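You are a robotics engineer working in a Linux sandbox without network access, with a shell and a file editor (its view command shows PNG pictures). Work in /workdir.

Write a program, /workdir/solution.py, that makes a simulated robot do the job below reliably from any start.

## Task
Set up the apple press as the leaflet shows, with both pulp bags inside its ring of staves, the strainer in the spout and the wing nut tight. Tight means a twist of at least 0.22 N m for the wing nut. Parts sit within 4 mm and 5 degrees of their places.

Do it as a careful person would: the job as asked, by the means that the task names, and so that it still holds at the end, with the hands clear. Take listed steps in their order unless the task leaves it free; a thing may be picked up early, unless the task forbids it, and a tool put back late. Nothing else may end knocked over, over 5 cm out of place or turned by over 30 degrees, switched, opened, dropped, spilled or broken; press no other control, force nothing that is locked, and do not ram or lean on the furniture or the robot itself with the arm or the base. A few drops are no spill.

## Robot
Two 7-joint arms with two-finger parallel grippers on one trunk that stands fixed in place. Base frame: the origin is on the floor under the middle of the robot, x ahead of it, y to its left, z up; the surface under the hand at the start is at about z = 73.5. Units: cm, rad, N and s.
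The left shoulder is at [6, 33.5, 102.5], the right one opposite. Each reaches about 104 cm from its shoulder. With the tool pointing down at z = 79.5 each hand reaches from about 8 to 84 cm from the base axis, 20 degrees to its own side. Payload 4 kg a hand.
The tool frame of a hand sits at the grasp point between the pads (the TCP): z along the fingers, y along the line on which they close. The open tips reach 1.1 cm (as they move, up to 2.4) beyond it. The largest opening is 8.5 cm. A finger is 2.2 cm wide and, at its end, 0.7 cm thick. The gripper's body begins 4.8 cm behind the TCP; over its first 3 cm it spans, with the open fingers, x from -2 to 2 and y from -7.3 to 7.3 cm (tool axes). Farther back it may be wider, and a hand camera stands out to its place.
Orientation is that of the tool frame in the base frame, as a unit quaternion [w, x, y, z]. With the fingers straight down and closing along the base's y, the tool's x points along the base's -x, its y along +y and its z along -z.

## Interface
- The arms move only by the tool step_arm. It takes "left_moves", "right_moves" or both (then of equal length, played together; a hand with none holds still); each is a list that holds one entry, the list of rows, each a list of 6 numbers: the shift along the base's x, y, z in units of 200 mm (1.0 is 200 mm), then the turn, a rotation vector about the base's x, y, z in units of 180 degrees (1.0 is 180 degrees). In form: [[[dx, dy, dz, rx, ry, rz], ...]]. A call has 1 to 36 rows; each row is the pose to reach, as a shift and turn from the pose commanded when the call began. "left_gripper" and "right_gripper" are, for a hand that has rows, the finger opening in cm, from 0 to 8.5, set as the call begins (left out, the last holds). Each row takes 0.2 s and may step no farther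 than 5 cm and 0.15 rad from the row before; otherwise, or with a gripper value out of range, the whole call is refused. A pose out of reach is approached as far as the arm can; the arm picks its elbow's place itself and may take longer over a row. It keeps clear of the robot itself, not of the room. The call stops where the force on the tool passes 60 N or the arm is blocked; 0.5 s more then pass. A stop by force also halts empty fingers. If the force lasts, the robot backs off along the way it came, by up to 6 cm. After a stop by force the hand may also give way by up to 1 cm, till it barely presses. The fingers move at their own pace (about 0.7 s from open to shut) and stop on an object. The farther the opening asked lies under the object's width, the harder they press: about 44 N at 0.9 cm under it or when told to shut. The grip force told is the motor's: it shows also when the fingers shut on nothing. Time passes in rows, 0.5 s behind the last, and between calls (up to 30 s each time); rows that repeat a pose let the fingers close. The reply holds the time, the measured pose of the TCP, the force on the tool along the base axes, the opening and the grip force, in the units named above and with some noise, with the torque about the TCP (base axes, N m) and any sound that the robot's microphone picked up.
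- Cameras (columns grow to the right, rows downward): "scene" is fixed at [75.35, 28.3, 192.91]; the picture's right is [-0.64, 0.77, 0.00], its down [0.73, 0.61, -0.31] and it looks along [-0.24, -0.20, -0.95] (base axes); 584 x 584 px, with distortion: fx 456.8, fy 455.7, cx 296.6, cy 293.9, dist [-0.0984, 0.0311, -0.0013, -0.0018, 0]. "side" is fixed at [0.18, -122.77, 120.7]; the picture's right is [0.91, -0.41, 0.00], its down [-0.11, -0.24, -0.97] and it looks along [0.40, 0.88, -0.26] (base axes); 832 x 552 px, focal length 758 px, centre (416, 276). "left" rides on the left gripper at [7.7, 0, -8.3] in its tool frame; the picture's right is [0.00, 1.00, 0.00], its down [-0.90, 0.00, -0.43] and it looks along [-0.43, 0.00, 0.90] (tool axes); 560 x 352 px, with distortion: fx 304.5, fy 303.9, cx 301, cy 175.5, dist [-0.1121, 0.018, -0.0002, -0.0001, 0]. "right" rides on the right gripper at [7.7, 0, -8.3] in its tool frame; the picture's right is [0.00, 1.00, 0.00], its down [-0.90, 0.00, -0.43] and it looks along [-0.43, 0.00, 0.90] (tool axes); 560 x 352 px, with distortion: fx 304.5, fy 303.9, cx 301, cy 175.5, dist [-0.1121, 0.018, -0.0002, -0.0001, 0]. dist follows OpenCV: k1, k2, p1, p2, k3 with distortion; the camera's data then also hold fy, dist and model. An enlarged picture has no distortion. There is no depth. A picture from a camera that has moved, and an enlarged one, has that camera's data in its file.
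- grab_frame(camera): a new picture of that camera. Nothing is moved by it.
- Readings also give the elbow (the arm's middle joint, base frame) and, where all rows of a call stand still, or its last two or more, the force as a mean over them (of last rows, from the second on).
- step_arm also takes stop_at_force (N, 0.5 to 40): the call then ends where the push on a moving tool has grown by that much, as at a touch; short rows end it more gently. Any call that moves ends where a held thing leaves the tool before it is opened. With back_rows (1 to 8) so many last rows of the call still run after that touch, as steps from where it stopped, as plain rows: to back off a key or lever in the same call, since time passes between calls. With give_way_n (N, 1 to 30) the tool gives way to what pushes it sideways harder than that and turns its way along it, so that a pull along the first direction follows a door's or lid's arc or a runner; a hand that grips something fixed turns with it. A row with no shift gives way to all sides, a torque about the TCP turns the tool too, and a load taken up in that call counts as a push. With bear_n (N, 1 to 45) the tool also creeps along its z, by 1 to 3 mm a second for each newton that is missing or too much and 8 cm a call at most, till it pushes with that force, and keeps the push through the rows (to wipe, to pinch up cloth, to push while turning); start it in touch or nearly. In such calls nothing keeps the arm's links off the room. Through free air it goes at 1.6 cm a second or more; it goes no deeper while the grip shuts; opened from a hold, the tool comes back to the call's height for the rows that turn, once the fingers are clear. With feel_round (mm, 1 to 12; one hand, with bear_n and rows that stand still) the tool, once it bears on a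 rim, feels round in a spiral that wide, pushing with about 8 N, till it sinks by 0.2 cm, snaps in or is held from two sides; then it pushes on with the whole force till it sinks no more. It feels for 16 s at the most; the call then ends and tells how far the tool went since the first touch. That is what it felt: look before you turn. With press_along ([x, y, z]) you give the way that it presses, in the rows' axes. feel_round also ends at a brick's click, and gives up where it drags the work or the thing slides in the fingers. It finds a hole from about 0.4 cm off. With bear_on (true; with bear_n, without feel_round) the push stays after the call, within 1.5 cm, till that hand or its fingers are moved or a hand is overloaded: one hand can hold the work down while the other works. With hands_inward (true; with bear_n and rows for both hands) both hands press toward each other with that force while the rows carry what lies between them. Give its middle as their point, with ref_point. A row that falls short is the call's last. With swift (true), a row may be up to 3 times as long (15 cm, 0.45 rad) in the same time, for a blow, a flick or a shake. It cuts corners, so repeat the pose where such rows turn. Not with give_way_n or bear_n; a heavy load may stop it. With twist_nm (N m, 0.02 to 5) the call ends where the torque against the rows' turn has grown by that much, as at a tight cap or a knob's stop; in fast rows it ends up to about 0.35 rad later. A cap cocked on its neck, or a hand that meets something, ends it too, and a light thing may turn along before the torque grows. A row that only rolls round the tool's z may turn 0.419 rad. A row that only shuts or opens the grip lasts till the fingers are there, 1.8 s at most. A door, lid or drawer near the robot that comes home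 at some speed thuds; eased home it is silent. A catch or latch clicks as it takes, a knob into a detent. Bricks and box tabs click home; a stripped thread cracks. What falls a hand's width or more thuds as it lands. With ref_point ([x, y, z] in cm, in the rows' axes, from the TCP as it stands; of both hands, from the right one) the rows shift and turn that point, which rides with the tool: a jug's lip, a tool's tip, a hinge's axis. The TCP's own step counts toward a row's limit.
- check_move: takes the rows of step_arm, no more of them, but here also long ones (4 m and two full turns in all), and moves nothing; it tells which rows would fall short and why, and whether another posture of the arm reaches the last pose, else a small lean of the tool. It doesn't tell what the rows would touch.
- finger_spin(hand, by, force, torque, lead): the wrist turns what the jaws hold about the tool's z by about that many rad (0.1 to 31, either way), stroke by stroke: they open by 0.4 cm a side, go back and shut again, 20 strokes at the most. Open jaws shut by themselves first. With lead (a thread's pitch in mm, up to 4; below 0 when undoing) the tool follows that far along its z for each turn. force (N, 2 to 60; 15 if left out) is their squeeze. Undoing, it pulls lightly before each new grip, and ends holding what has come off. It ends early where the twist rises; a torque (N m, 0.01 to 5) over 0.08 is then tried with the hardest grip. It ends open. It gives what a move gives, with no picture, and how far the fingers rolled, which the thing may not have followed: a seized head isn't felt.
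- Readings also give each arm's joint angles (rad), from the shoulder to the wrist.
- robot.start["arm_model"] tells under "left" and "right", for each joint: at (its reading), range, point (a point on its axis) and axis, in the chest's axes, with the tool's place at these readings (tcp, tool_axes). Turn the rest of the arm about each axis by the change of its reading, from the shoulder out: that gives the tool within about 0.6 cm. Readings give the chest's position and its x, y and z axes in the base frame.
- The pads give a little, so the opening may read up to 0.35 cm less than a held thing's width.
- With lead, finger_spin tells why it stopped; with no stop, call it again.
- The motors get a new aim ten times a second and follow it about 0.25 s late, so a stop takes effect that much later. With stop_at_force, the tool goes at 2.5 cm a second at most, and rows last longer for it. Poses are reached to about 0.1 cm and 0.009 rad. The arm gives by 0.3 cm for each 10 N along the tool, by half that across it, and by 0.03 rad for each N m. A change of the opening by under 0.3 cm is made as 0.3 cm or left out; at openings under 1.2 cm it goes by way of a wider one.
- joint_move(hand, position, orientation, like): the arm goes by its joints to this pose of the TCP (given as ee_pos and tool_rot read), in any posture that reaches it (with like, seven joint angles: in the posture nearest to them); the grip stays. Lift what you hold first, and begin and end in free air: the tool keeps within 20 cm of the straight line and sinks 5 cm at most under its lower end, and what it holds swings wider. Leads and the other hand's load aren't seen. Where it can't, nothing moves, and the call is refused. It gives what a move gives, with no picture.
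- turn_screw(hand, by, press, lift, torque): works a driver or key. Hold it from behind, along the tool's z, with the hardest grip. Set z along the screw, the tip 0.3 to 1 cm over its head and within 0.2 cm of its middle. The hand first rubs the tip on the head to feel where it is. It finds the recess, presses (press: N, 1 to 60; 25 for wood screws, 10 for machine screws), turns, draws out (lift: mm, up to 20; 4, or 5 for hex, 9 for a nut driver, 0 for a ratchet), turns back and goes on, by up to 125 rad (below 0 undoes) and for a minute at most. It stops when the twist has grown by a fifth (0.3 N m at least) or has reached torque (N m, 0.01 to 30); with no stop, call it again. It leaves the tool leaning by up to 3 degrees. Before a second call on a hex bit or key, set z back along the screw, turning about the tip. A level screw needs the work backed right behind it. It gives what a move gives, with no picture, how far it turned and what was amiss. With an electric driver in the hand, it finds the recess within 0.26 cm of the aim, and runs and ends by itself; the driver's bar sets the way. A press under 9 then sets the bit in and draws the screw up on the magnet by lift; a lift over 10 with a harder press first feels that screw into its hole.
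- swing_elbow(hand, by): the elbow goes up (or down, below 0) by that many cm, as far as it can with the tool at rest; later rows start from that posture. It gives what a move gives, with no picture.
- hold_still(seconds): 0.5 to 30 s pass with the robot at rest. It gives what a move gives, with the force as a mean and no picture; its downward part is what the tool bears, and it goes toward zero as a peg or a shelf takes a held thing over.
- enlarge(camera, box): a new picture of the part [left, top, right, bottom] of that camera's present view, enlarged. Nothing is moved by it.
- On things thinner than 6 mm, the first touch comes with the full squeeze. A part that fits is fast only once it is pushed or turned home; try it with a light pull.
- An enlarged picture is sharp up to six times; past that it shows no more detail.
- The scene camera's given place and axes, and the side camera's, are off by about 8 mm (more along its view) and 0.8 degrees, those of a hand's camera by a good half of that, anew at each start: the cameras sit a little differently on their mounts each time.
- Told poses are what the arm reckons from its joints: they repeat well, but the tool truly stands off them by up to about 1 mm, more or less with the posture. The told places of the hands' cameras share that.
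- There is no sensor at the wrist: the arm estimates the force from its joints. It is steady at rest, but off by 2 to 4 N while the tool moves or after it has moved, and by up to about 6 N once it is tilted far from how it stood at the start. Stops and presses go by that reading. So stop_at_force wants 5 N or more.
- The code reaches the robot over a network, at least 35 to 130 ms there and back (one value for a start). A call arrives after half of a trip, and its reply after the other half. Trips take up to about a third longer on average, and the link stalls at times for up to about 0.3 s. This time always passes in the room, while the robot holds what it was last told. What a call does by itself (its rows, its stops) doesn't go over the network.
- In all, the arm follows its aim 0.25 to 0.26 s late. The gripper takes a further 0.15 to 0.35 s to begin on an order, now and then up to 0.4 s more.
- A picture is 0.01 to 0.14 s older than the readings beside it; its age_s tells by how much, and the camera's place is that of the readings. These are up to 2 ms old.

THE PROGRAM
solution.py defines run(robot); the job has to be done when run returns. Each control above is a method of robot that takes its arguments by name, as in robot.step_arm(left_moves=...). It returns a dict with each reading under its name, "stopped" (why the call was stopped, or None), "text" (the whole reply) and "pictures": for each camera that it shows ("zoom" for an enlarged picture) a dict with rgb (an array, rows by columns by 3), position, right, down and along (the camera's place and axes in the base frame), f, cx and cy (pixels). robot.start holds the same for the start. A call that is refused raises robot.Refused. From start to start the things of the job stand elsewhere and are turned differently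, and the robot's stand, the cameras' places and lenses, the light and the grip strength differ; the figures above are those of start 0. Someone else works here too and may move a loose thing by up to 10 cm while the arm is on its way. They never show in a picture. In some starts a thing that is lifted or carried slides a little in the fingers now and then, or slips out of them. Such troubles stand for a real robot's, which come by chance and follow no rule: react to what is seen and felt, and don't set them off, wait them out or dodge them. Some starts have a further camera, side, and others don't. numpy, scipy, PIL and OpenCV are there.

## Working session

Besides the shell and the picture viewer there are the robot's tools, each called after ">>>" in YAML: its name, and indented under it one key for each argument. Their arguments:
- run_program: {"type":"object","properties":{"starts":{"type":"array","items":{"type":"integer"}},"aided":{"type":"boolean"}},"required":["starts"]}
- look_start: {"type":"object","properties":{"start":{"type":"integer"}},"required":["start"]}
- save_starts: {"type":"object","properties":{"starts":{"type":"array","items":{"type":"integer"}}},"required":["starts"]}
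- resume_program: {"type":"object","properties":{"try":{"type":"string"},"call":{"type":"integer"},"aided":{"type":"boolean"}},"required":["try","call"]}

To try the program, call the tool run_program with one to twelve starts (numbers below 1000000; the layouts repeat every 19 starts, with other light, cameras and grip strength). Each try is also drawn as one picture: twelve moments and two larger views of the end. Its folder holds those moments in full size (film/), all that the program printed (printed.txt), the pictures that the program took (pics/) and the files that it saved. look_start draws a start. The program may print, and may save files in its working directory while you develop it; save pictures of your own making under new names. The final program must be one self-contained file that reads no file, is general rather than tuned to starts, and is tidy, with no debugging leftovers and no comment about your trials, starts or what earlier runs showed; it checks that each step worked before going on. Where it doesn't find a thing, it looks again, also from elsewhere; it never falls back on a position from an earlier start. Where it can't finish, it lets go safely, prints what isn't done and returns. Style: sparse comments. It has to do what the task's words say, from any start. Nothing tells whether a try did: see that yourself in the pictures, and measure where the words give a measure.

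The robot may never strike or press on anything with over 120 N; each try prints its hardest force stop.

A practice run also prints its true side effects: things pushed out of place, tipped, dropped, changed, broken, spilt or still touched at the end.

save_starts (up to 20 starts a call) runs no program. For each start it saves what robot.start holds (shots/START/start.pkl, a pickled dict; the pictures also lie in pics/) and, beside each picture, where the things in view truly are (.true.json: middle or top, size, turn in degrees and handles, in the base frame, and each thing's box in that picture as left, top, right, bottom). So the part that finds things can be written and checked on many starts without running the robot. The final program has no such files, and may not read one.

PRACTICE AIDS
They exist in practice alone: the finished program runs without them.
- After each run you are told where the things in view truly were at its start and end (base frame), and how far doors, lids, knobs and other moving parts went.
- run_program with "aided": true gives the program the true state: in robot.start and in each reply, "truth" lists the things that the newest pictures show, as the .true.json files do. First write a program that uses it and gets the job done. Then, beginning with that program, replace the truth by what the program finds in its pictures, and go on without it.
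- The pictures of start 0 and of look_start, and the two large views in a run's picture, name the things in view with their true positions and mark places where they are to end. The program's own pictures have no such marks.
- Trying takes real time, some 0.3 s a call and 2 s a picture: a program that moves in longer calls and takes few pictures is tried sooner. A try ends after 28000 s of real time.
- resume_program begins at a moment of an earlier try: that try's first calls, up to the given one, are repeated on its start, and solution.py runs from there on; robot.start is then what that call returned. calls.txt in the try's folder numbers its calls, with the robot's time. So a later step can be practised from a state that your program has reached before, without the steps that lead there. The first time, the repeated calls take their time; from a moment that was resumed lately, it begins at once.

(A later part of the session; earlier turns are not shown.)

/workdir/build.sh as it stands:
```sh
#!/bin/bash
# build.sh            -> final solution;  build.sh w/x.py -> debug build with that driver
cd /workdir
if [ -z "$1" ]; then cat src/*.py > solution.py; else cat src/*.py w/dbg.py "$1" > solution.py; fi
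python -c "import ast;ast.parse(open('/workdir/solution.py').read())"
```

```bash
cd /workdir && cat src/45_grasps.py src/50_scene.py src/60_job.py
```

```text
# ---------------------------------------------------------------- grasps

Grasp = collections.namedtuple("Grasp", "tool width before after cost")
Plan = collections.namedtuple("Plan", "cost arm thing grasp start goal")
HOVER = 5.0


def grasps(point, yaw, pad, width, before, after, pitches, cost=0.0):
    """Tool poses in a part's frame with the point pad behind the tips; before and after are openings."""
    rotations = [hand_rot(yaw, pitch) for pitch in rad(pitches)]
    return [Grasp(pose(point - R[:, 2] * (reach(width) - pad), R), width, before, after, cost) for R in rotations]


LEANS = (0, -10, 10, -20, 20, -30, 30, -40, 40, 50)
GRASPS = {
    STRAINER: grasps((0, 0, 3.2), 0, 0.6, 0.3, 1.8, 1.5, LEANS) + grasps((0, 0, 3.2), PI / 2, 0.6, 2.6, 3.8, 3.3, LEANS, 3),
    STAVE: grasps((0, 0, 10.2), 0, 0.85, 1.2, 2.6, 1.9, LEANS) + grasps((0, 0, 10.2), PI / 2, 0.85, 2.2, 3.4, 2.9, LEANS, 1.5),
    BAG: [g for side in (1, -1) for way in (1, -1) for off in (1.9, 2.3) for g in
          grasps((0, side * off, 5.0), way * PI / 2, 0.85, 3.9, 5.6, 4.25, side * way * np.array([12, 20, 28, 36]), off - 1.9)],
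    HOOP: [g for yaw, cost in ((PI, 0), (0, 2)) for x in (8.35, 8.6) for g in
           grasps((x, 0, 1.0), yaw, 0.6, 1.4, 3.0, 2.4, LEANS, cost + 2 * (x - 8.35))],
    PLATE: grasps((0, 0, 2.7), 0, 0.7, 3.2, 4.6, 3.9, LEANS),
    BLOCK: grasps((0, 0, 2.5), 0, 1.0, 4.8, 6.4, 5.6, LEANS),
    WASHER: grasps((0, 0, 0.16), 0, 0.3, 3.2, 4.4, 4.0, LEANS[:7]),
    NUT: grasps((0, 0, 2.1), PI / 2, 0.7, 8.0, WIDE, WIDE, (60, 70, 50, 80, 90, 30, 10, 0))
    + grasps((0, 0, 2.1), PI / 2, 0.7, 8.0, WIDE, WIDE, (-60, -70, -50, -80, -90, -30, -10), 1.0),
}


def hand_room(grasp, gap, T, things, enough):
    """The clearance of the hand that takes or leaves a part at T with this opening."""
    hand, tool = hand_shape(gap), T @ grasp.tool @ flat(z=reach(grasp.width) - reach(gap))
    return clearance(hand, tool, things, min(enough, apply(tool, hand.cloud)[:, 2].min() - TABLE))


def shaft(shape, T, things):
    """How far a part has to rise from this pose to be clear of the other things."""
    return next((h + 1 for h in range(26, 2, -1) if clearance(shape, raised(T, h), things, 1.2) < 1.2), 3)


def plan_move(arms, thing, goals, things):
    """The cheapest way to take a part and set it at one of the goal poses, or None; arms maps arms to costs."""
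    shape = thing.shape
    starts = [thing.T @ turn for turn in shape.turns()]
    shafts = functools.lru_cache(None)(lambda i: shaft(shape, goals[i], things))

    def effort(arm, tool):
        return arm.solve(tool)[1] + tilt_of(tool) * (tilt_of(tool) + 0.3)

    def best_end(arm, grasp, poses, gap, rise, bound):
        best = bound, None
        costs = [effort(arm, T @ grasp.tool) for T in poses]
        for i in np.argsort(costs):
            if costs[i] >= best[0]:
                break
            cost = max(costs[i], effort(arm, raised(poses[i] @ grasp.tool, rise(i))))
            room = hand_room(grasp, gap, poses[i], things, 0.8) if cost < best[0] else 0
            if room > 0.08 and cost + 4 * (0.8 - room) ** 2 < best[0]:
                best = cost + 4 * (0.8 - room) ** 2, poses[i]
        return best

    best = Plan(14.0, *[None] * 5)
    for grasp, arm in itertools.product(GRASPS[shape], arms):
        cost = grasp.cost + arms[arm]
        if cost < best.cost and clearance(hand_shape(grasp.before), grasp.tool, [Thing(shape, np.eye(4))], 1) > 0.04:
            taking, start = best_end(arm, grasp, starts, grasp.before, lambda i: HOVER, best.cost - cost)
            if start is not None:
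                setting, goal = best_end(arm, grasp, goals, grasp.after, shafts, best.cost - cost - taking)
                if goal is not None:
                    best = Plan(cost + taking + setting, arm, thing, grasp, start, goal)
    return best if best.arm else None


# ---------------------------------------------------------------- finding the parts

TABLE_WINDOW = (52, 12), (32, 66)
BACK_WINDOW = (85, 15), (25, 60)
CONTENTS = {RACK: [(STAVE, hole) for hole in RACK_HOLES], TRAY: [(STRAINER, TRAY_SLOT), (WASHER, TRAY_PEG)]}
SURE = 0.45


class Scene(Bench):
    def add(self, shape, local, holder=None):
        thing = Thing(shape, local, holder)
        self.things.append(thing)
        for content, place in CONTENTS.get(shape, ()):
            self.add(content, place, thing)
        return thing

    def every(self, shape):
        return [t for t in self.things if t.shape is shape]

    def inside(self, holder):
        return [t for t in self.things if t.holder is holder]

    def survey(self, shift=0):
        """Pictures of the whole table from above, with the arms that took them."""
        rows, views = [(41, 15), (52, 4), (66, 0)], []
        for arm, y, stops in ((self.right, -26, rows), (self.left, 16, rows), (self.left, 52, rows[::-1])):
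            arm.jaws(WIDE)
            for x, back in stops:
                R = hand_rot(PI + rad(2 * shift), CAMERA_PITCH - rad(back))
                self.travel(arm, pose(np.array([x - abs(shift) / 2, y + shift, 120]) - R @ pos(MOUNT), R))
                views.append((arm, arm.view()))
        return views

    def calibrate(self, arm):
        """Finds how the camera sits on the hand from several views of the pan."""
        options, chosen, views = list(self.viewpoints(arm, pos(self.pan.T) + SOCKET_TOP * UP, 38, (15, 25, 35))), [], []
        for _ in range(5):
            chosen.append(max(options, key=lambda o: min([norm(difference(o[1], T)[1]) for T in chosen] + [2]) - 0.2 * o[0])[1])
        for T in sorted(chosen, key=lambda T: arm.solve(T)[0][6]):
            self.travel(arm, T)
            views.append(arm.view(apply(self.pan.T, PAN.creases[:, :3])))
        self.pan.put(fit(views, PAN, self.pan.T, spans=(0.9, 0.7, 0.5, 0.4, 0.3, 0.2, 0.15, 0.1, 0.08, 0.08), arm=arm), None)
        arm.calibrated = min(view.support(PAN, self.pan.T) for view in views) > SURE

    def take_stock(self):
        survey = self.survey()
        views = [view for _, view in survey]
        self.pan = self.add(PAN, search(views, PAN, PAN.postures[0], *TABLE_WINDOW)[0][1])
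        for arm in self.arms:
            self.calibrate(arm)
        for arm, view in survey:
            view.correct(arm.cam_error)
        for shape in (LEAFLET, RACK, RACK, PLATE, TRAY, NUT, BAG, BAG, JUG, HOOP, BLOCK):
            found = search(views, shape, shape.postures[0], *(BACK_WINDOW if shape in (LEAFLET, JUG) else TABLE_WINDOW), self.things)
            if found and found[0][0] > 0.3:
                self.add(shape, found[0][1])
        for thing in sorted(self.inside(None), key=lambda t: -t.middle[1]):
            if thing.shape not in (PAN, LEAFLET, JUG) and not self.inspect(thing):
                self.locate(thing)

    def confirm(self, thing, view, spans=SPANS):
        """Fits a thing to a picture; keeps the result if the picture bears it out."""
        others = self.others(thing)
        T = fit([view], thing.shape, thing.T, others, spans)
        sure = view.support(thing.shape, T, others) > SURE
        if sure:
            thing.put(T, thing.holder)
        return sure

    def inspect(self, thing):
        """A close look from above; of a rack or tray also which way round it stands."""
        arm = self.overlook(thing.middle)
        contents = self.inside(thing)
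        points = np.vstack([apply(t.T, t.shape.cloud) for t in [thing] + contents])
        view = arm.view(np.vstack([points + [x, y, 0] for x, y in disc(1.5, 4)]))
        if thing.shape is HOOP:
            thing.put(hoop_pose([view], thing.T, self.others(thing)), thing.holder)
        if not self.confirm(thing, view, (0.7, 0.5) + SPANS):
            return False
        if thing.shape in CONTENTS:
            def backing(T):
                return sum(view.support(t.shape, fit([view], t.shape, T @ t.local)) for t in contents)
            thing.put(max((thing.T @ turn for turn in thing.shape.turns()), key=backing), None)
        return True

    def locate(self, thing):
        """Looks for a thing round its last place, then all over the table."""
        shape, last = thing.shape, thing.middle
        others = self.others(thing, *self.inside(thing))
        for shift in (None, 7, -7):
            if shift is None:
                views, window = [self.overlook(last, 40).view()], (last, 14)
            else:
                views, window = [view for _, view in self.survey(shift)], TABLE_WINDOW
            found = [f for posture in shape.postures for f in search(views, shape, posture, *window, others)]
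            for score, T in sorted(found, key=lambda f: -f[0])[:3]:
                if score > 0.3:
                    thing.put(T, None)
                    if self.inspect(thing):
                        return
        raise Trouble("the %s is not to be found" % shape.name)


# ---------------------------------------------------------------- the job

Step = collections.namedtuple("Step", "shape seats depth push")
STEPS = [Step(STRAINER, [flat(SLOT_X, 0, FLOOR, PI / 2)], 1.9, 13),
         Step(BAG, [flat(0, s * BAG_X, FLOOR, s * PI / 2) for s in (1, -1)], 2.2, 13),
         Step(STAVE, [flat(yaw=a) @ flat(RING_R, 0, FLOOR, PI / 2) for a in SOCKET_ANGLES], 2.2, 13),
         Step(HOOP, [flat(z=14.4, yaw=PI / 2)], 1.6, 13),
         Step(PLATE, [flat(z=11.0)], 8.7, 13),
         Step(BLOCK, [flat(z=14.4)], 5.3, 13),
         Step(WASHER, [flat(z=18.0)], 1.7, 10),
         Step(NUT, [flat(z=19.38)], 0.5, 7)]
NUT_SEAT, KEY_GAP, TWIST = 18.33, 4.6, 0.45
NUDGES = [(0, 0), (0, 0), (0.25, 0), (-0.25, 0), (0, 0.2), (0, -0.2)]


class Job(Scene):
    def take(self, plan):
        arm, thing, grasp = plan.arm, plan.thing, plan.grasp
        thing.put(plan.start, thing.holder)
        arm.jaws(grasp.before)
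        self.travel(arm, raised(thing.T @ grasp.tool, HOVER))
        if not self.confirm(thing, arm.view(apply(thing.T, thing.shape.cloud))):
            raise Astray(thing, "has been moved")
        tool = thing.T @ grasp.tool
        arm.move(raised(tool, HOVER - 1), tool, stop_at_force=9)
        if not arm.stopped:
            arm.settle(tool, 0.08)
            arm.jaws(max(0, grasp.width - 1.5))
        if abs(arm.gap - grasp.width) > min(0.35, 0.6 * grasp.width):
            arm.jaws(grasp.before)
            arm.move(raised(arm.aim, HOVER))
            raise Astray(thing, "was missed")
        centred = pos(inv(arm.T) @ tool) * [1, 0, 1]
        thing.holder, thing.local = arm, shifted(inv(grasp.tool), centred)
        arm.held, arm.held_gap = thing, arm.gap
        arm.move(raised(arm.aim, HOVER), step=1.2)

    def check_hold(self, arm, view, least):
        """Takes note where the held part has slid by more than least between the pads."""
        thing, R, others = arm.held, arm.T[:3, :3], self.others(arm.held)
        pads = apply(arm.T, [0, 0, reach(arm.gap) - 0.8])
        poses = [shifted(turned(thing.T, a * R[:, 1], pads), R @ [x, 0, z]) for a in rad(np.arange(-20, 21, 1.0))
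                 for x in np.arange(-0.6, 0.61, 0.15) for z in np.arange(-0.6, 1.6, 0.15)]
        T = best_pose([view], thing.shape, thing.T, poses, others, 0.15)
        freedom = np.array([np.r_[R[:, 0], 0, 0, 0], np.r_[R[:, 2], 0, 0, 0], np.r_[0, 0, 0, R[:, 1]]])
        slid, stayed = [fit([view], thing.shape, start, others, SPANS[2:], freedom, pads) for start in (T, thing.T)]
        self.judge_hold(arm, view, slid, stayed, least)

    def judge_hold(self, arm, view, slid, stayed, least):
        thing, others = arm.held, self.others(arm.held)
        before = view.support(thing.shape, thing.T, others)
        T = max((stayed, slid), key=lambda T: view.support(thing.shape, T, others) + 0.1 * (T is stayed))
        if view.support(thing.shape, T, others) > max(SURE, before + least):
            thing.put(T, arm)

    def set_down(self, plan, depth, push, holder):
        """Lowers the held part into its place by feel, and lets go."""
        arm, thing, grasp, goal = plan.arm, plan.thing, plan.grasp, plan.goal
        above = shaft(thing.shape, goal, self.others(thing))
        self.travel(arm, raised(goal, above) @ inv(thing.local))
        for attempt, nudge in enumerate(NUDGES):
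            site = apply(goal, thing.shape.cloud * [1.5, 1.5, 0]) + depth * UP
            view = arm.view(np.vstack([apply(thing.T, thing.shape.cloud), site]))
            self.check_hold(arm, view, 0.0 if attempt else 0.2)
            aside = pos(fit([view], PAN, self.pan.T, self.others(self.pan), SPANS[3:], ON_TABLE[:2])) - pos(self.pan.T)
            aside = aside * (norm(aside) < 0.25 and thing.shape in (STRAINER, BAG, STAVE))
            tool = shifted(goal @ inv(thing.local), aside + rot_z(yaw_of(arm.T)) @ [*nudge, 0])
            arm.move(raised(tool, above), raised(tool, depth + 0.6), stop_at_force=9)
            if not arm.stopped:
                arm.settle(raised(tool, depth + 0.6))
                arm.move(raised(tool, -0.7), stop_at_force=push)
            short = thing.T[2, 3] - goal[2, 3]
            self.note(arm, thing, short, aside)
            if short < min(0.6, 0.45 * depth) or (attempt > 0 and short < depth - 0.9):
                break
            arm.move(raised(arm.aim, above - short), step=1.2)
        else:
            raise Trouble("the %s does not go into its place" % thing.shape.name)
        arm.let_go(holder).put(goal, holder)
        arm.jaws(grasp.after)
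        arm.move(raised(arm.aim, HOVER), step=1.2)
        if not (self.confirm(thing, arm.view(apply(thing.T, thing.shape.cloud))) or self.inspect(thing)):
            raise Astray(thing, "did not stay in its place")

    def strain(self, point):
        return min(norm((point - arm.shoulder)[:2]) for arm in self.arms)

    def plan(self, shape, seat):
        """The best way to bring a loose part of this shape to a seat; each rack gives its farthest stave first."""
        turns = PLATE.turns() if shape is NUT else shape.turns()
        goals = [self.pan.T @ seat @ turn for turn in turns]
        arms = {arm: 0.3 * (arm in self.parked) for arm in self.arms}
        plans = {}
        for thing in sorted(self.every(shape), key=lambda t: -self.strain(t.middle)):
            source = thing.holder or thing
            if source is not self.pan and not plans.get(source):
                plans[source] = plan_move(arms, thing, goals, self.others(thing))
        if not any(plans.values()):
            raise Trouble("no way to bring the %s to its place" % shape.name)
        return min(filter(None, plans.values()), key=lambda p: p.cost)

    def fill(self, step, seat):
        for _ in range(6):
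            try:
                plan = self.plan(step.shape, seat)
                self.take(plan)
                self.set_down(plan, step.depth, step.push, self.pan)
                return
            except Astray as trouble:
                self.recover(trouble)
        raise Trouble("the %s kept getting away" % step.shape.name)

    def recover(self, trouble):
        thing = trouble.thing
        self.locate(thing.holder if thing.holder not in (None, self.pan) else thing)

    def key(self, arm, lean, yaw, height):
        """The hand over the spindle with its open finger tips at a height."""
        tips = pos(self.pan.T) + height * UP
        T = pose(tips + reach(KEY_GAP) * UP, hand_rot(yaw))
        return turned(T, lean * unit(np.cross(UP, arm.shoulder - tips)), tips + 0.7 * UP)

    def best_key(self):
        """The arm, lean and middle heading at which the wrist turns most freely over the spindle."""
        options = []
        for arm, lean, yaw in itertools.product(self.arms, rad([0, 4, 8, 12]), rad(np.arange(0, 360, 10))):
            q, cost = arm.solve(self.key(arm, lean, yaw, SPINDLE_TOP + 4.5))
            if q is not None:
                options.append((cost + 6 * lean + abs(q[6]) + 0.3 * (arm in self.parked), arm, lean, yaw))
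        return min(options, key=lambda o: o[0])[1:]

    def tighten(self):
        """Runs the wing nut down with a finger behind each wing, half a turn a stroke."""
        nut = self.every(NUT)[0]
        arm, lean, heading = self.best_key()
        end, height = heading - rad(95), SPINDLE_TOP - 0.32
        key = functools.partial(self.key, arm, lean)

        def roll(start, stop, level, step):
            return [key(yaw, level) for yaw in np.linspace(start, stop, int(abs(stop - start) / step) + 2)[1:]]

        def twist_at(yaw):
            arm.play([key(yaw, height + 1.4)] * 4)
            return -arm.torque @ arm.T[:3, 2]

        arm.jaws(KEY_GAP)
        self.travel(arm, key(heading, height + 4.4))
        for _ in range(24):
            height = self.watch_nut(nut, arm)
            start = end + rad(50) + (yaw_of(nut.T) - rad(32) - end - rad(50)) % PI
            arm.move(key(heading, height + 4.4))
            arm.play(roll(heading, start, height + 4.4, 0.35))
            arm.move(key(start, height + 1.4), stop_at_force=8)
            heading = start
            if not arm.stopped:
                arm.play(roll(start, end, height + 1.4, 0.25) + [key(end, height + 1.4)], twist_nm=0.3)
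                heading = end + wrap(-difference(key(end, 0), arm.T)[1] @ arm.T[:3, 2] - 2) + 2
                nut.put(flat(*pos(nut.T), min(heading + rad(55), start + rad(32))), self.pan)
            tight = False
            if arm.stopped and heading != start:
                arm.move(key(heading + rad(14), height + 1.4))
                free = np.mean([twist_at(heading + rad(a)) for a in (11, 9)])
                for heading in heading + rad(np.arange(6, -30, -1.5)):
                    tight = twist_at(heading) - free > TWIST
                    if tight:
                        break
                nut.put(flat(*pos(nut.T), heading + rad(57)), self.pan)
            heading += rad(12)
            for _ in range(2):
                arm.move(key(heading, height + 1.4), key(heading, height + 4.4))
                if not arm.stopped:
                    break
            if tight:
                if self.watch_nut(nut, arm) > NUT_SEAT + 0.5:
                    raise Trouble("the wing nut binds before it is down")
                return
        raise Trouble("the wing nut does not get tight")

    def watch_nut(self, nut, arm):
        """The nut's height on the spindle from a picture; its turn is noted too."""
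        view, others = arm.view(apply(nut.T, NUT.cloud * [1, 4, 1])), self.others(nut)
        T = flat(*pos(self.pan.T)[:2], nut.T[2, 3], yaw_of(nut.T))
        T = best_pose([view], NUT, T, [T @ flat(z=z, yaw=a) for a in rad(np.arange(-30, 31, 1.5)) for z in (-0.3, -0.1, 0.1)], others, 0.2)
        T = fit([view], NUT, T, others, freedom=np.eye(6)[[2, 5]])
        if view.support(NUT, fit([view], NUT, T, others), others) < SURE:
            raise Astray(nut, "has left the spindle")
        nut.put(T, self.pan)
        return float(np.clip(T[2, 3] - TABLE, NUT_SEAT, SPINDLE_TOP))

    def assemble(self):
        for step in STEPS:
            for seat in sorted(step.seats, key=lambda seat: -self.strain(pos(self.pan.T @ seat))):
                self.fill(step, seat)
        self.tighten()
```

```bash
cd /workdir && cat w/dbg.py w/e9.py w/p2.py w/lib.py w/show.py w/blob.py; ls w runs
```

```text
import pickle, time as _time
np.set_printoptions(precision=2,suppress=True,linewidth=170)
LOG=open('log.txt','w'); PICS=[]; NCALL=[0]
def log(*a): print('[%d]'%NCALL[0],*a,file=LOG,flush=True)
def fmt(T):
    return '(%.2f %.2f %.2f y%.1f t%.1f)'%(*pos(T),np.degrees(yaw_of(T)),np.degrees(np.arccos(min(1,abs(T[2,2])))))
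class Tap:
    def __init__(s,r): s.r=r; s.start=r.start; s.Refused=r.Refused
    def __getattr__(s,n):
        def call(**k):
            NCALL[0]+=1
            try: out=getattr(s.r,n)(**k)
            except Exception as e:
                log(n,'REFUSED',e); raise
            if n not in('enlarge','grab_frame'):
                side=k.get('hand') or ('left' if 'left_moves' in k else 'right')
                extra=[l for l in out['text'].split('\n') if l and not l.startswith(('left_','right_','chest','time_s','left joints','right joints'))]
                o={a:(round(b,2) if isinstance(b,float) else b) for a,b in k.items() if a not in('hand','position','orientation','like') and 'moves' not in a}
                log(' ',n[:4],side[0],len(k[side+'_moves'][0]) if side+'_moves' in k else '',o or '','t%.0f'%out['time_s'],np.array(out[side+'_ee_pos']),'g',out[side+'_finger_gap'],'F',np.round(out[side+'_force'],1),'M',np.array(out[side+'_torque']),out['stopped'] or '',extra or '')
            return out
        return call
_vinit=View.__init__
def _init(self,picture,tcp,gap,error,margin):
    _vinit(self,picture,tcp,gap,error,margin); self.id=len(PICS); p=dict(picture); p['rgb']=cv2.imencode('.jpg',np.ascontiguousarray(p['rgb']),[1,97])[1]; p.update(tp=np.array(tcp),gap=gap,err=error.copy(),margin=margin,call=NCALL[0]); PICS.append(p)
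View.__init__=_init
FITS=[]
_fit=fit
def nameof(sh): return [n for n,v in globals().items() if v is sh][0]
def fit(views,shape,T,things=(),*a,**k):
    T1=_fit(views,shape,T,things,*a,**k); sup=views[0].support(shape,T1,things)
    d=difference(T,T1); log('fit',shape.name,'pics',[v.id for v in views],fmt(T1),'moved',d[0],np.degrees(d[1]),'sup %.2f'%sup)
    FITS.append(dict(pics=[v.id for v in views],shape=nameof(shape),T0=T,T=T1,share=sup,things=[(nameof(t.shape),t.T) for t in things],uv=[v.project(v.edges(shape,T1,things)[:,:3]) for v in views]))
    return T1
_search=search
def search(views,shape,*a,**k):
    r=_search(views,shape,*a,**k); log('search',shape.name,[v.id for v in views][:2],[('%.2f'%s,fmt(T)) for s,T in r]); return r
EXTRA={}
def dump(): pickle.dump(dict(pics=PICS,fits=FITS,extra=EXTRA),open('out.pkl','wb'))
SIDE={}
def side(robot,name,P,half=8,cam='side'):
    try: c=SIDE.get(cam) or robot.start['pictures'].get(cam) or robot.grab_frame(camera=cam)['pictures'][cam]; SIDE[cam]=c
    except Exception: return
    d=np.array(P)-c['position']; z=d@c['along']; u=c['cx']+c['f']*(d@c['right'])/z; v=c['cy']+c['f']*(d@c['down'])/z; h=half*c['f']/z
    H,W=c['rgb'].shape[:2]; w=h*W/H
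    u=np.clip(u,w,W-w); v=np.clip(v,h,H-h)
    p=robot.enlarge(camera=cam,box=[float(u-w),float(v-h),float(u+w),float(v+h)])['pictures']['zoom']; cv2.imwrite('side_'+name+'.png',p['rgb'][:,:,::-1])
def state(j):
    names={v:n for n,v in globals().items() if isinstance(v,Shape)}
    idx=lambda h: None if h is None else h.side if isinstance(h,Arm) else j.things.index(h)
    return dict(things=[(names[t.shape],t.local,idx(t.holder)) for t in j.things],err={a.side:a.cam_error for a in j.arms},parked=[a.side for a in j.parked],
        model=j.robot.start['arm_model'],lens={a.side:{k:a.lens[k] for k in('f','cx','cy')} for a in j.arms})
def mark(j,name):
    EXTRA.setdefault('marks',{})[name]=(NCALL[0],state(j)); log('MARK',name)
def restore(robot,blob):
    import base64
    n,st=pickle.loads(base64.b64decode(blob)); NCALL[0]=n
    tap=Tap(robot); tap.start=dict(robot.start); tap.start['arm_model']=st['model']
    tap.start['pictures']={s:dict(l,rgb=np.zeros((352,560,3))) for s,l in st['lens'].items()}
    if 'left_ee_pos' not in tap.start: tap.start.update({k:v for k,v in robot.hold_still(seconds=.5).items() if k!='pictures'}); NCALL[0]+=1
    j=Job(tap); arms={a.side:a for a in j.arms}
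    j.things=[Thing(globals()[nm],loc) for nm,loc,h in st['things']]
    for t,(nm,loc,h) in zip(j.things,st['things']):
        t.holder=None if h is None else arms[h] if isinstance(h,str) else j.things[h]
        if isinstance(h,str): arms[h].held=t
    for s,a in arms.items(): a.cam_error=st['err'][s]; a.calibrated=True
    j.parked={arms[s] for s in st['parked']}; j.pan=j.things[0]
    return j

def note(self,arm,thing,short,aside):
    log('PLACED',thing.shape.name,'short %.2f'%short,'aside',aside)
Job.note=note
_judge=Job.judge_hold
def judge(self,arm,view,slid,stayed,least):
    t=arm.held; L=t.local.copy(); o=self.others(t); sup=[view.support(t.shape,T,o) for T in (t.T,stayed,slid)]
    def rel(T): d=difference(L,inv(arm.T)@T); return '(x%.2f z%.2f p%.1f)'%(d[0][0],d[0][2],np.degrees(d[1][1]))
    _judge(self,arm,view,slid,stayed,least)
    log('HOLD',t.shape.name,'pic',view.id,np.array(sup),rel(stayed),rel(slid),'ADOPTED' if not np.allclose(L,t.local) else '')
Job.judge_hold=judge
_take=Job.take
def take(self,p):
    log('PLAN',p.thing.shape.name,p.arm.side,'%.1f'%p.cost,fmt(p.start@p.grasp.tool),fmt(p.goal@p.grasp.tool)); _take(self,p)
Job.take=take
import traceback
class Skip(Exception): pass
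_recover=Job.recover
def recover(self,tr):
    t=tr.thing; log('ASTRAY',tr,fmt(t.T)); print('[%d]'%NCALL[0],tr); mark(self,'astray%d'%NCALL[0])
    if 'slipped' in str(tr) or 'stay' in str(tr):
        self.things.remove(t); P=np.r_[t.middle[:2],TABLE+3]
        arm=self.overlook(P,42); arm.view(); vs=list(self.viewpoints(arm,P,38,(25,35)))
        for c,T in vs[:1]+vs[-1:]: self.travel(arm,T); arm.view()
        log('DROP PICS',len(PICS)-3)
        if t.shape is STAVE or t.shape is STRAINER or 'stay' in str(tr): raise Skip
        self.things.append(t)
    _recover(self,tr)
Job.recover=recover
def run(robot):
    j=Job(Tap(robot)); t0=_time.process_time()
    try:
        j.take_stock(); mark(j,'stock')
        for step in STEPS:
            for seat in sorted(step.seats,key=lambda seat:-j.strain(pos(j.pan.T@seat))):
                try: j.fill(step,seat)
                except Skip: pass
                mark(j,'%s%d'%(step.shape.name[:4],NCALL[0]))
        j.tighten(); log('TIGHT'); print('done')
        for a in j.arms: j.park(a)
        side(j.robot,'end',pos(j.pan.T)+11*UP,12)
    except Exception as e:
        log('FAILED',traceback.format_exc()); print('FAILED',repr(e)[:150])
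    finally: log('cpu',_time.process_time()-t0); dump()
from lib import *
import sys
# offline planner check on run 009 state
o=pickle.load(open('/workdir/runs/009_start0/out.pkl','rb')); n,st=o['extra']['marks']['stock']
class R: start=pickle.load(open('/workdir/shots/0/start.pkl','rb'))
j=Job(R)
for nm,loc,h in st['things']:
    if h is None:
        if nm=='LYING_NUT': j.add(NUT,loc@NUT.postures[0].local)
        else: j.add(globals()[nm],loc)
j.pan=j.things[0]
for step in STEPS:
    for seat in sorted(step.seats,key=lambda seat:-j.strain(pos(j.pan.T@seat))):
        t=time.time(); p=j.plan(step.shape,seat); t1=time.time()
        a=p.arm; a.gap=p.grasp.width; p.thing.put(p.start,None); a.T=a.aim=raised(p.start@p.grasp.tool,5); a.q=a.solve(a.T)[0]; a.held=p.thing; p.thing.holder=a; p.thing.local=inv(p.grasp.tool)
        up,down,q=j.route(a,raised(p.goal,shaft(step.shape,p.goal,j.others(p.thing)))@p.grasp.tool)
        a.let_go(j.pan).put(p.goal,j.pan)
        print(step.shape.name,a.side,'%.1f'%p.cost,np.degrees([tilt_of(p.start@p.grasp.tool),tilt_of(p.goal@p.grasp.tool)]).round(),'level %.0f'%up[-1][2,3],'%.1fs %.1fs'%(t1-t,time.time()-t1))
print(j.best_key()[1:])
import glob,pickle,time
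for _f in sorted(glob.glob('/workdir/src/*.py')): exec(compile(open(_f).read(),_f,'exec'))
np.set_printoptions(precision=3,suppress=True,linewidth=170)
def mkview(p,err=np.eye(4),gap=8.5,margin=.6): return View(p if p['rgb'].ndim==3 else dict(p,rgb=cv2.imdecode(p['rgb'],1)),p['tp'],p.get('gap',gap),p.get('err',err),margin)
def draw(v,items,k=1,im=None):
    if im is None:
        im=v.rgb[:,:,::-1].copy(); im[v.blocked>0]=im[v.blocked>0]*.6+np.array([80,0,0])
        im=cv2.resize(im,None,fx=k,fy=k,interpolation=cv2.INTER_CUBIC)
    for sh,T in items:
        P=v.edges(sh,T)[:,:3] if (sh.solids or len(sh.creases)) else apply(T,sh.cloud)
        for p in (v.project(P)+.5)*k-.5: cv2.circle(im,(int(p[0]*16),int(p[1]*16)),14,(0,255,0),-1,cv2.LINE_AA,4)
    return im
def sheet(ims,n,out='/workdir/w/a.png'):
    h=max(i.shape[0] for i in ims); w=max(i.shape[1] for i in ims)
    T=np.zeros((h*((len(ims)+n-1)//n),w*n,3),np.uint8)
    for k,i in enumerate(ims): T[k//n*h:k//n*h+i.shape[0],k%n*w:k%n*w+i.shape[1]]=i
    cv2.imwrite(out,T)
def fmt(T): return '(%.2f %.2f %.2f %.1f)'%(*pos(T),np.degrees(yaw_of(T)))
import os
if os.path.exists('/workdir/w/a.png'): os.remove('/workdir/w/a.png')
def load(d):
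    o=pickle.load(open('/workdir/runs/%s/out.pkl'%d,'rb')); o['V']=lambda i:mkview(o['pics'][i],margin=o['pics'][i]['margin'])
    for f in o['fits']: f['th']=[Thing(globals()[n],T) for n,T in f['things']]; f['sh']=globals()[f['shape']]
    return o
import pickle,sys,cv2,numpy as np
from lib import *
d=sys.argv[1]; o=pickle.load(open('/workdir/runs/%s/out.pkl'%d,'rb')); ims=[]
for a in sys.argv[2:]:
    if not a.isdigit():
        for f in sorted(glob.glob('/workdir/runs/%s/%s*.png'%(d,a))): im=cv2.resize(cv2.imread(f),(560,350)); cv2.putText(im,f.split('/')[-1],(3,14),0,.5,(0,255,255),1); ims.append(im)
        continue
    i=int(a); p=o['pics'][i]; v=mkview(p,margin=p['margin']); im=v.rgb[:,:,::-1].copy()
    for k,f in enumerate([f for f in o['fits'] if i in f['pics']][-3:]):
        for u in f['uv'][f['pics'].index(i)]: cv2.circle(im,(int(u[0]*16),int(u[1]*16)),12,[(0,255,0),(255,255,0),(255,0,255)][k],-1,cv2.LINE_AA,4)
    cv2.putText(im,'%d c%d'%(i,p['call']),(3,14),0,.5,(0,255,255),1); ims.append(im)
sheet(ims,3 if len(ims)!=4 else 2)
import pickle,sys,base64
d,name=sys.argv[1:3]
o=pickle.load(open('/workdir/runs/%s/out.pkl'%d,'rb')); m=o['extra']['marks']
n,st=m[name]
if len(sys.argv)>3: st['things'][0]=m[sys.argv[3]][1]['things'][0]
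print('BLOB=%r'%base64.b64encode(pickle.dumps((n,st))).decode()); print('call',n,file=sys.stderr)
runs:
002_start0
003_start0
004_start0
005_start0
006_start19
006_start20
006_start21
006_start22
006_start24
006_start25
006_start26
006_start28
006_start30
006_start32
006_start34
006_start35
007_start0
008_start0
009_start0
010_start0
011_start0
012_start0
013_start0
014_start0
015_start0
016_start0
017_start0

w:
b.png
b.py
b2.py
b3.py
base0.py
base1.py
blob.py
bp.py
cal.pkl
cal0.pkl
dbg.py
drv.py
e1.py
e2.py
e3.py
e4.py
e5.py
e6.py
e7.py
e8.py
e9.py
g1.py
g2.py
g3.py
g4.py
g5.py
g6.py
k.py
lib.py
m0.png
m1.png
m2.png
mm.py
mont.py
p1.py
p2.py
s1.py
s2.py
s3.py
show.py
t1.py
t2.py
t3.py
t4.py
t5.py
t6.py
t7.py
t8.py
t9.py
vis0.py
```

View /workdir/start0/pics/000_scene.png

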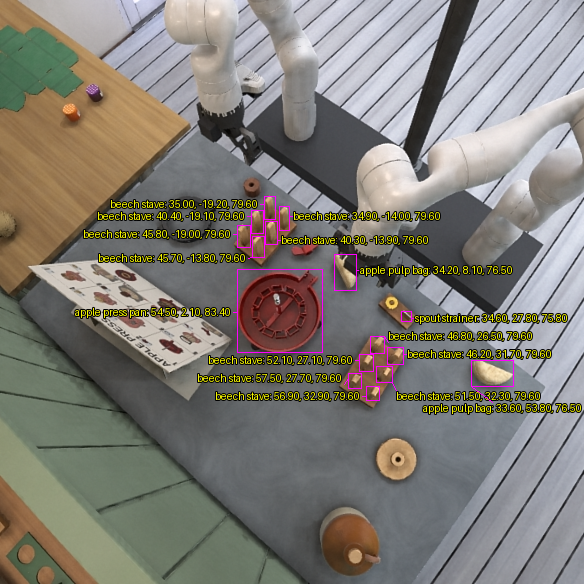

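View /workdir/start0/pics/000_side.png

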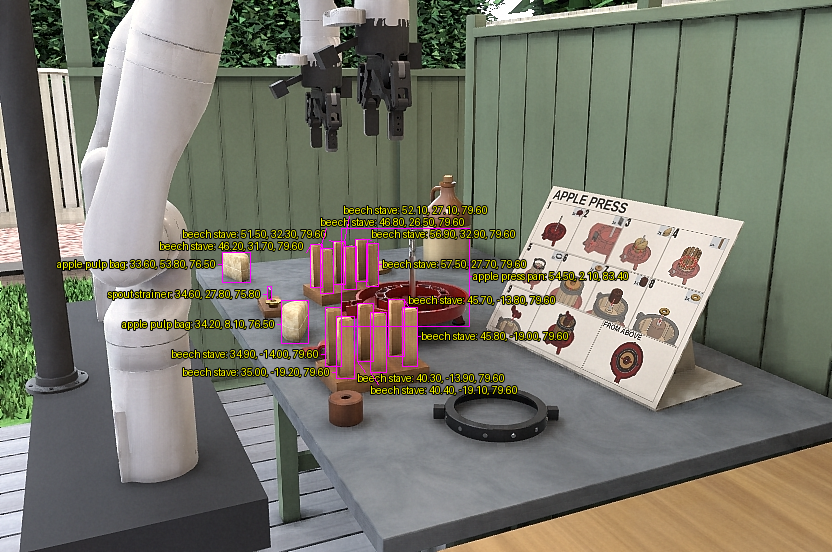

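```bash
cd /workdir && sed -i 's/Step(WASHER, \[flat(z=18.0)\], 1.7, 10)/Step(WASHER, [flat(z=18.25)], 1.45, 10)/' src/60_job.py && cd w && python p2.py && cd .. && ./build.sh w/e9.py
```

```text
strainer right 0.0 [0. 0.] level 90 0.0s 0.1s
pulp bag right 1.4 [20. 20.] level 106 0.2s 0.4s
pulp bag left 2.3 [12. 12.] level 106 0.1s 0.5s
stave left 0.4 [0. 0.] level 100 0.1s 0.2s
stave left 0.4 [10. 10.] level 106 0.1s 0.2s
stave right 0.4 [10. 10.] level 106 0.1s 0.4s
stave left 0.4 [0. 0.] level 106 0.1s 0.2s
stave right 0.4 [0. 0.] level 106 0.1s 0.4s
stave left 0.4 [0. 0.] level 106 0.1s 0.1s
stave right 0.4 [0. 0.] level 106 0.1s 0.2s
stave left 0.4 [0. 0.] level 109 0.1s 0.4s
stave left 0.4 [0. 0.] level 106 0.1s 0.2s
stave left 0.4 [0. 0.] level 109 0.1s 0.4s
stave left 0.4 [0. 0.] level 106 0.1s 0.5s
stave left 0.4 [0. 0.] level 106 0.0s 0.2s
hoop right 0.7 [0. 0.] level 102 0.1s 0.4s
plate left 0.8 [0. 0.] level 104 0.6s 0.6s
block left 0.0 [0. 0.] level 103 0.0s 0.5s
washer right 1.9 [0. 0.] level 101 0.9s 0.3s
wing nut left 2.8 [10. 80.] level 101 0.1s 0.4s
(np.float64(0.0), np.float64(2.443460952792061))
```

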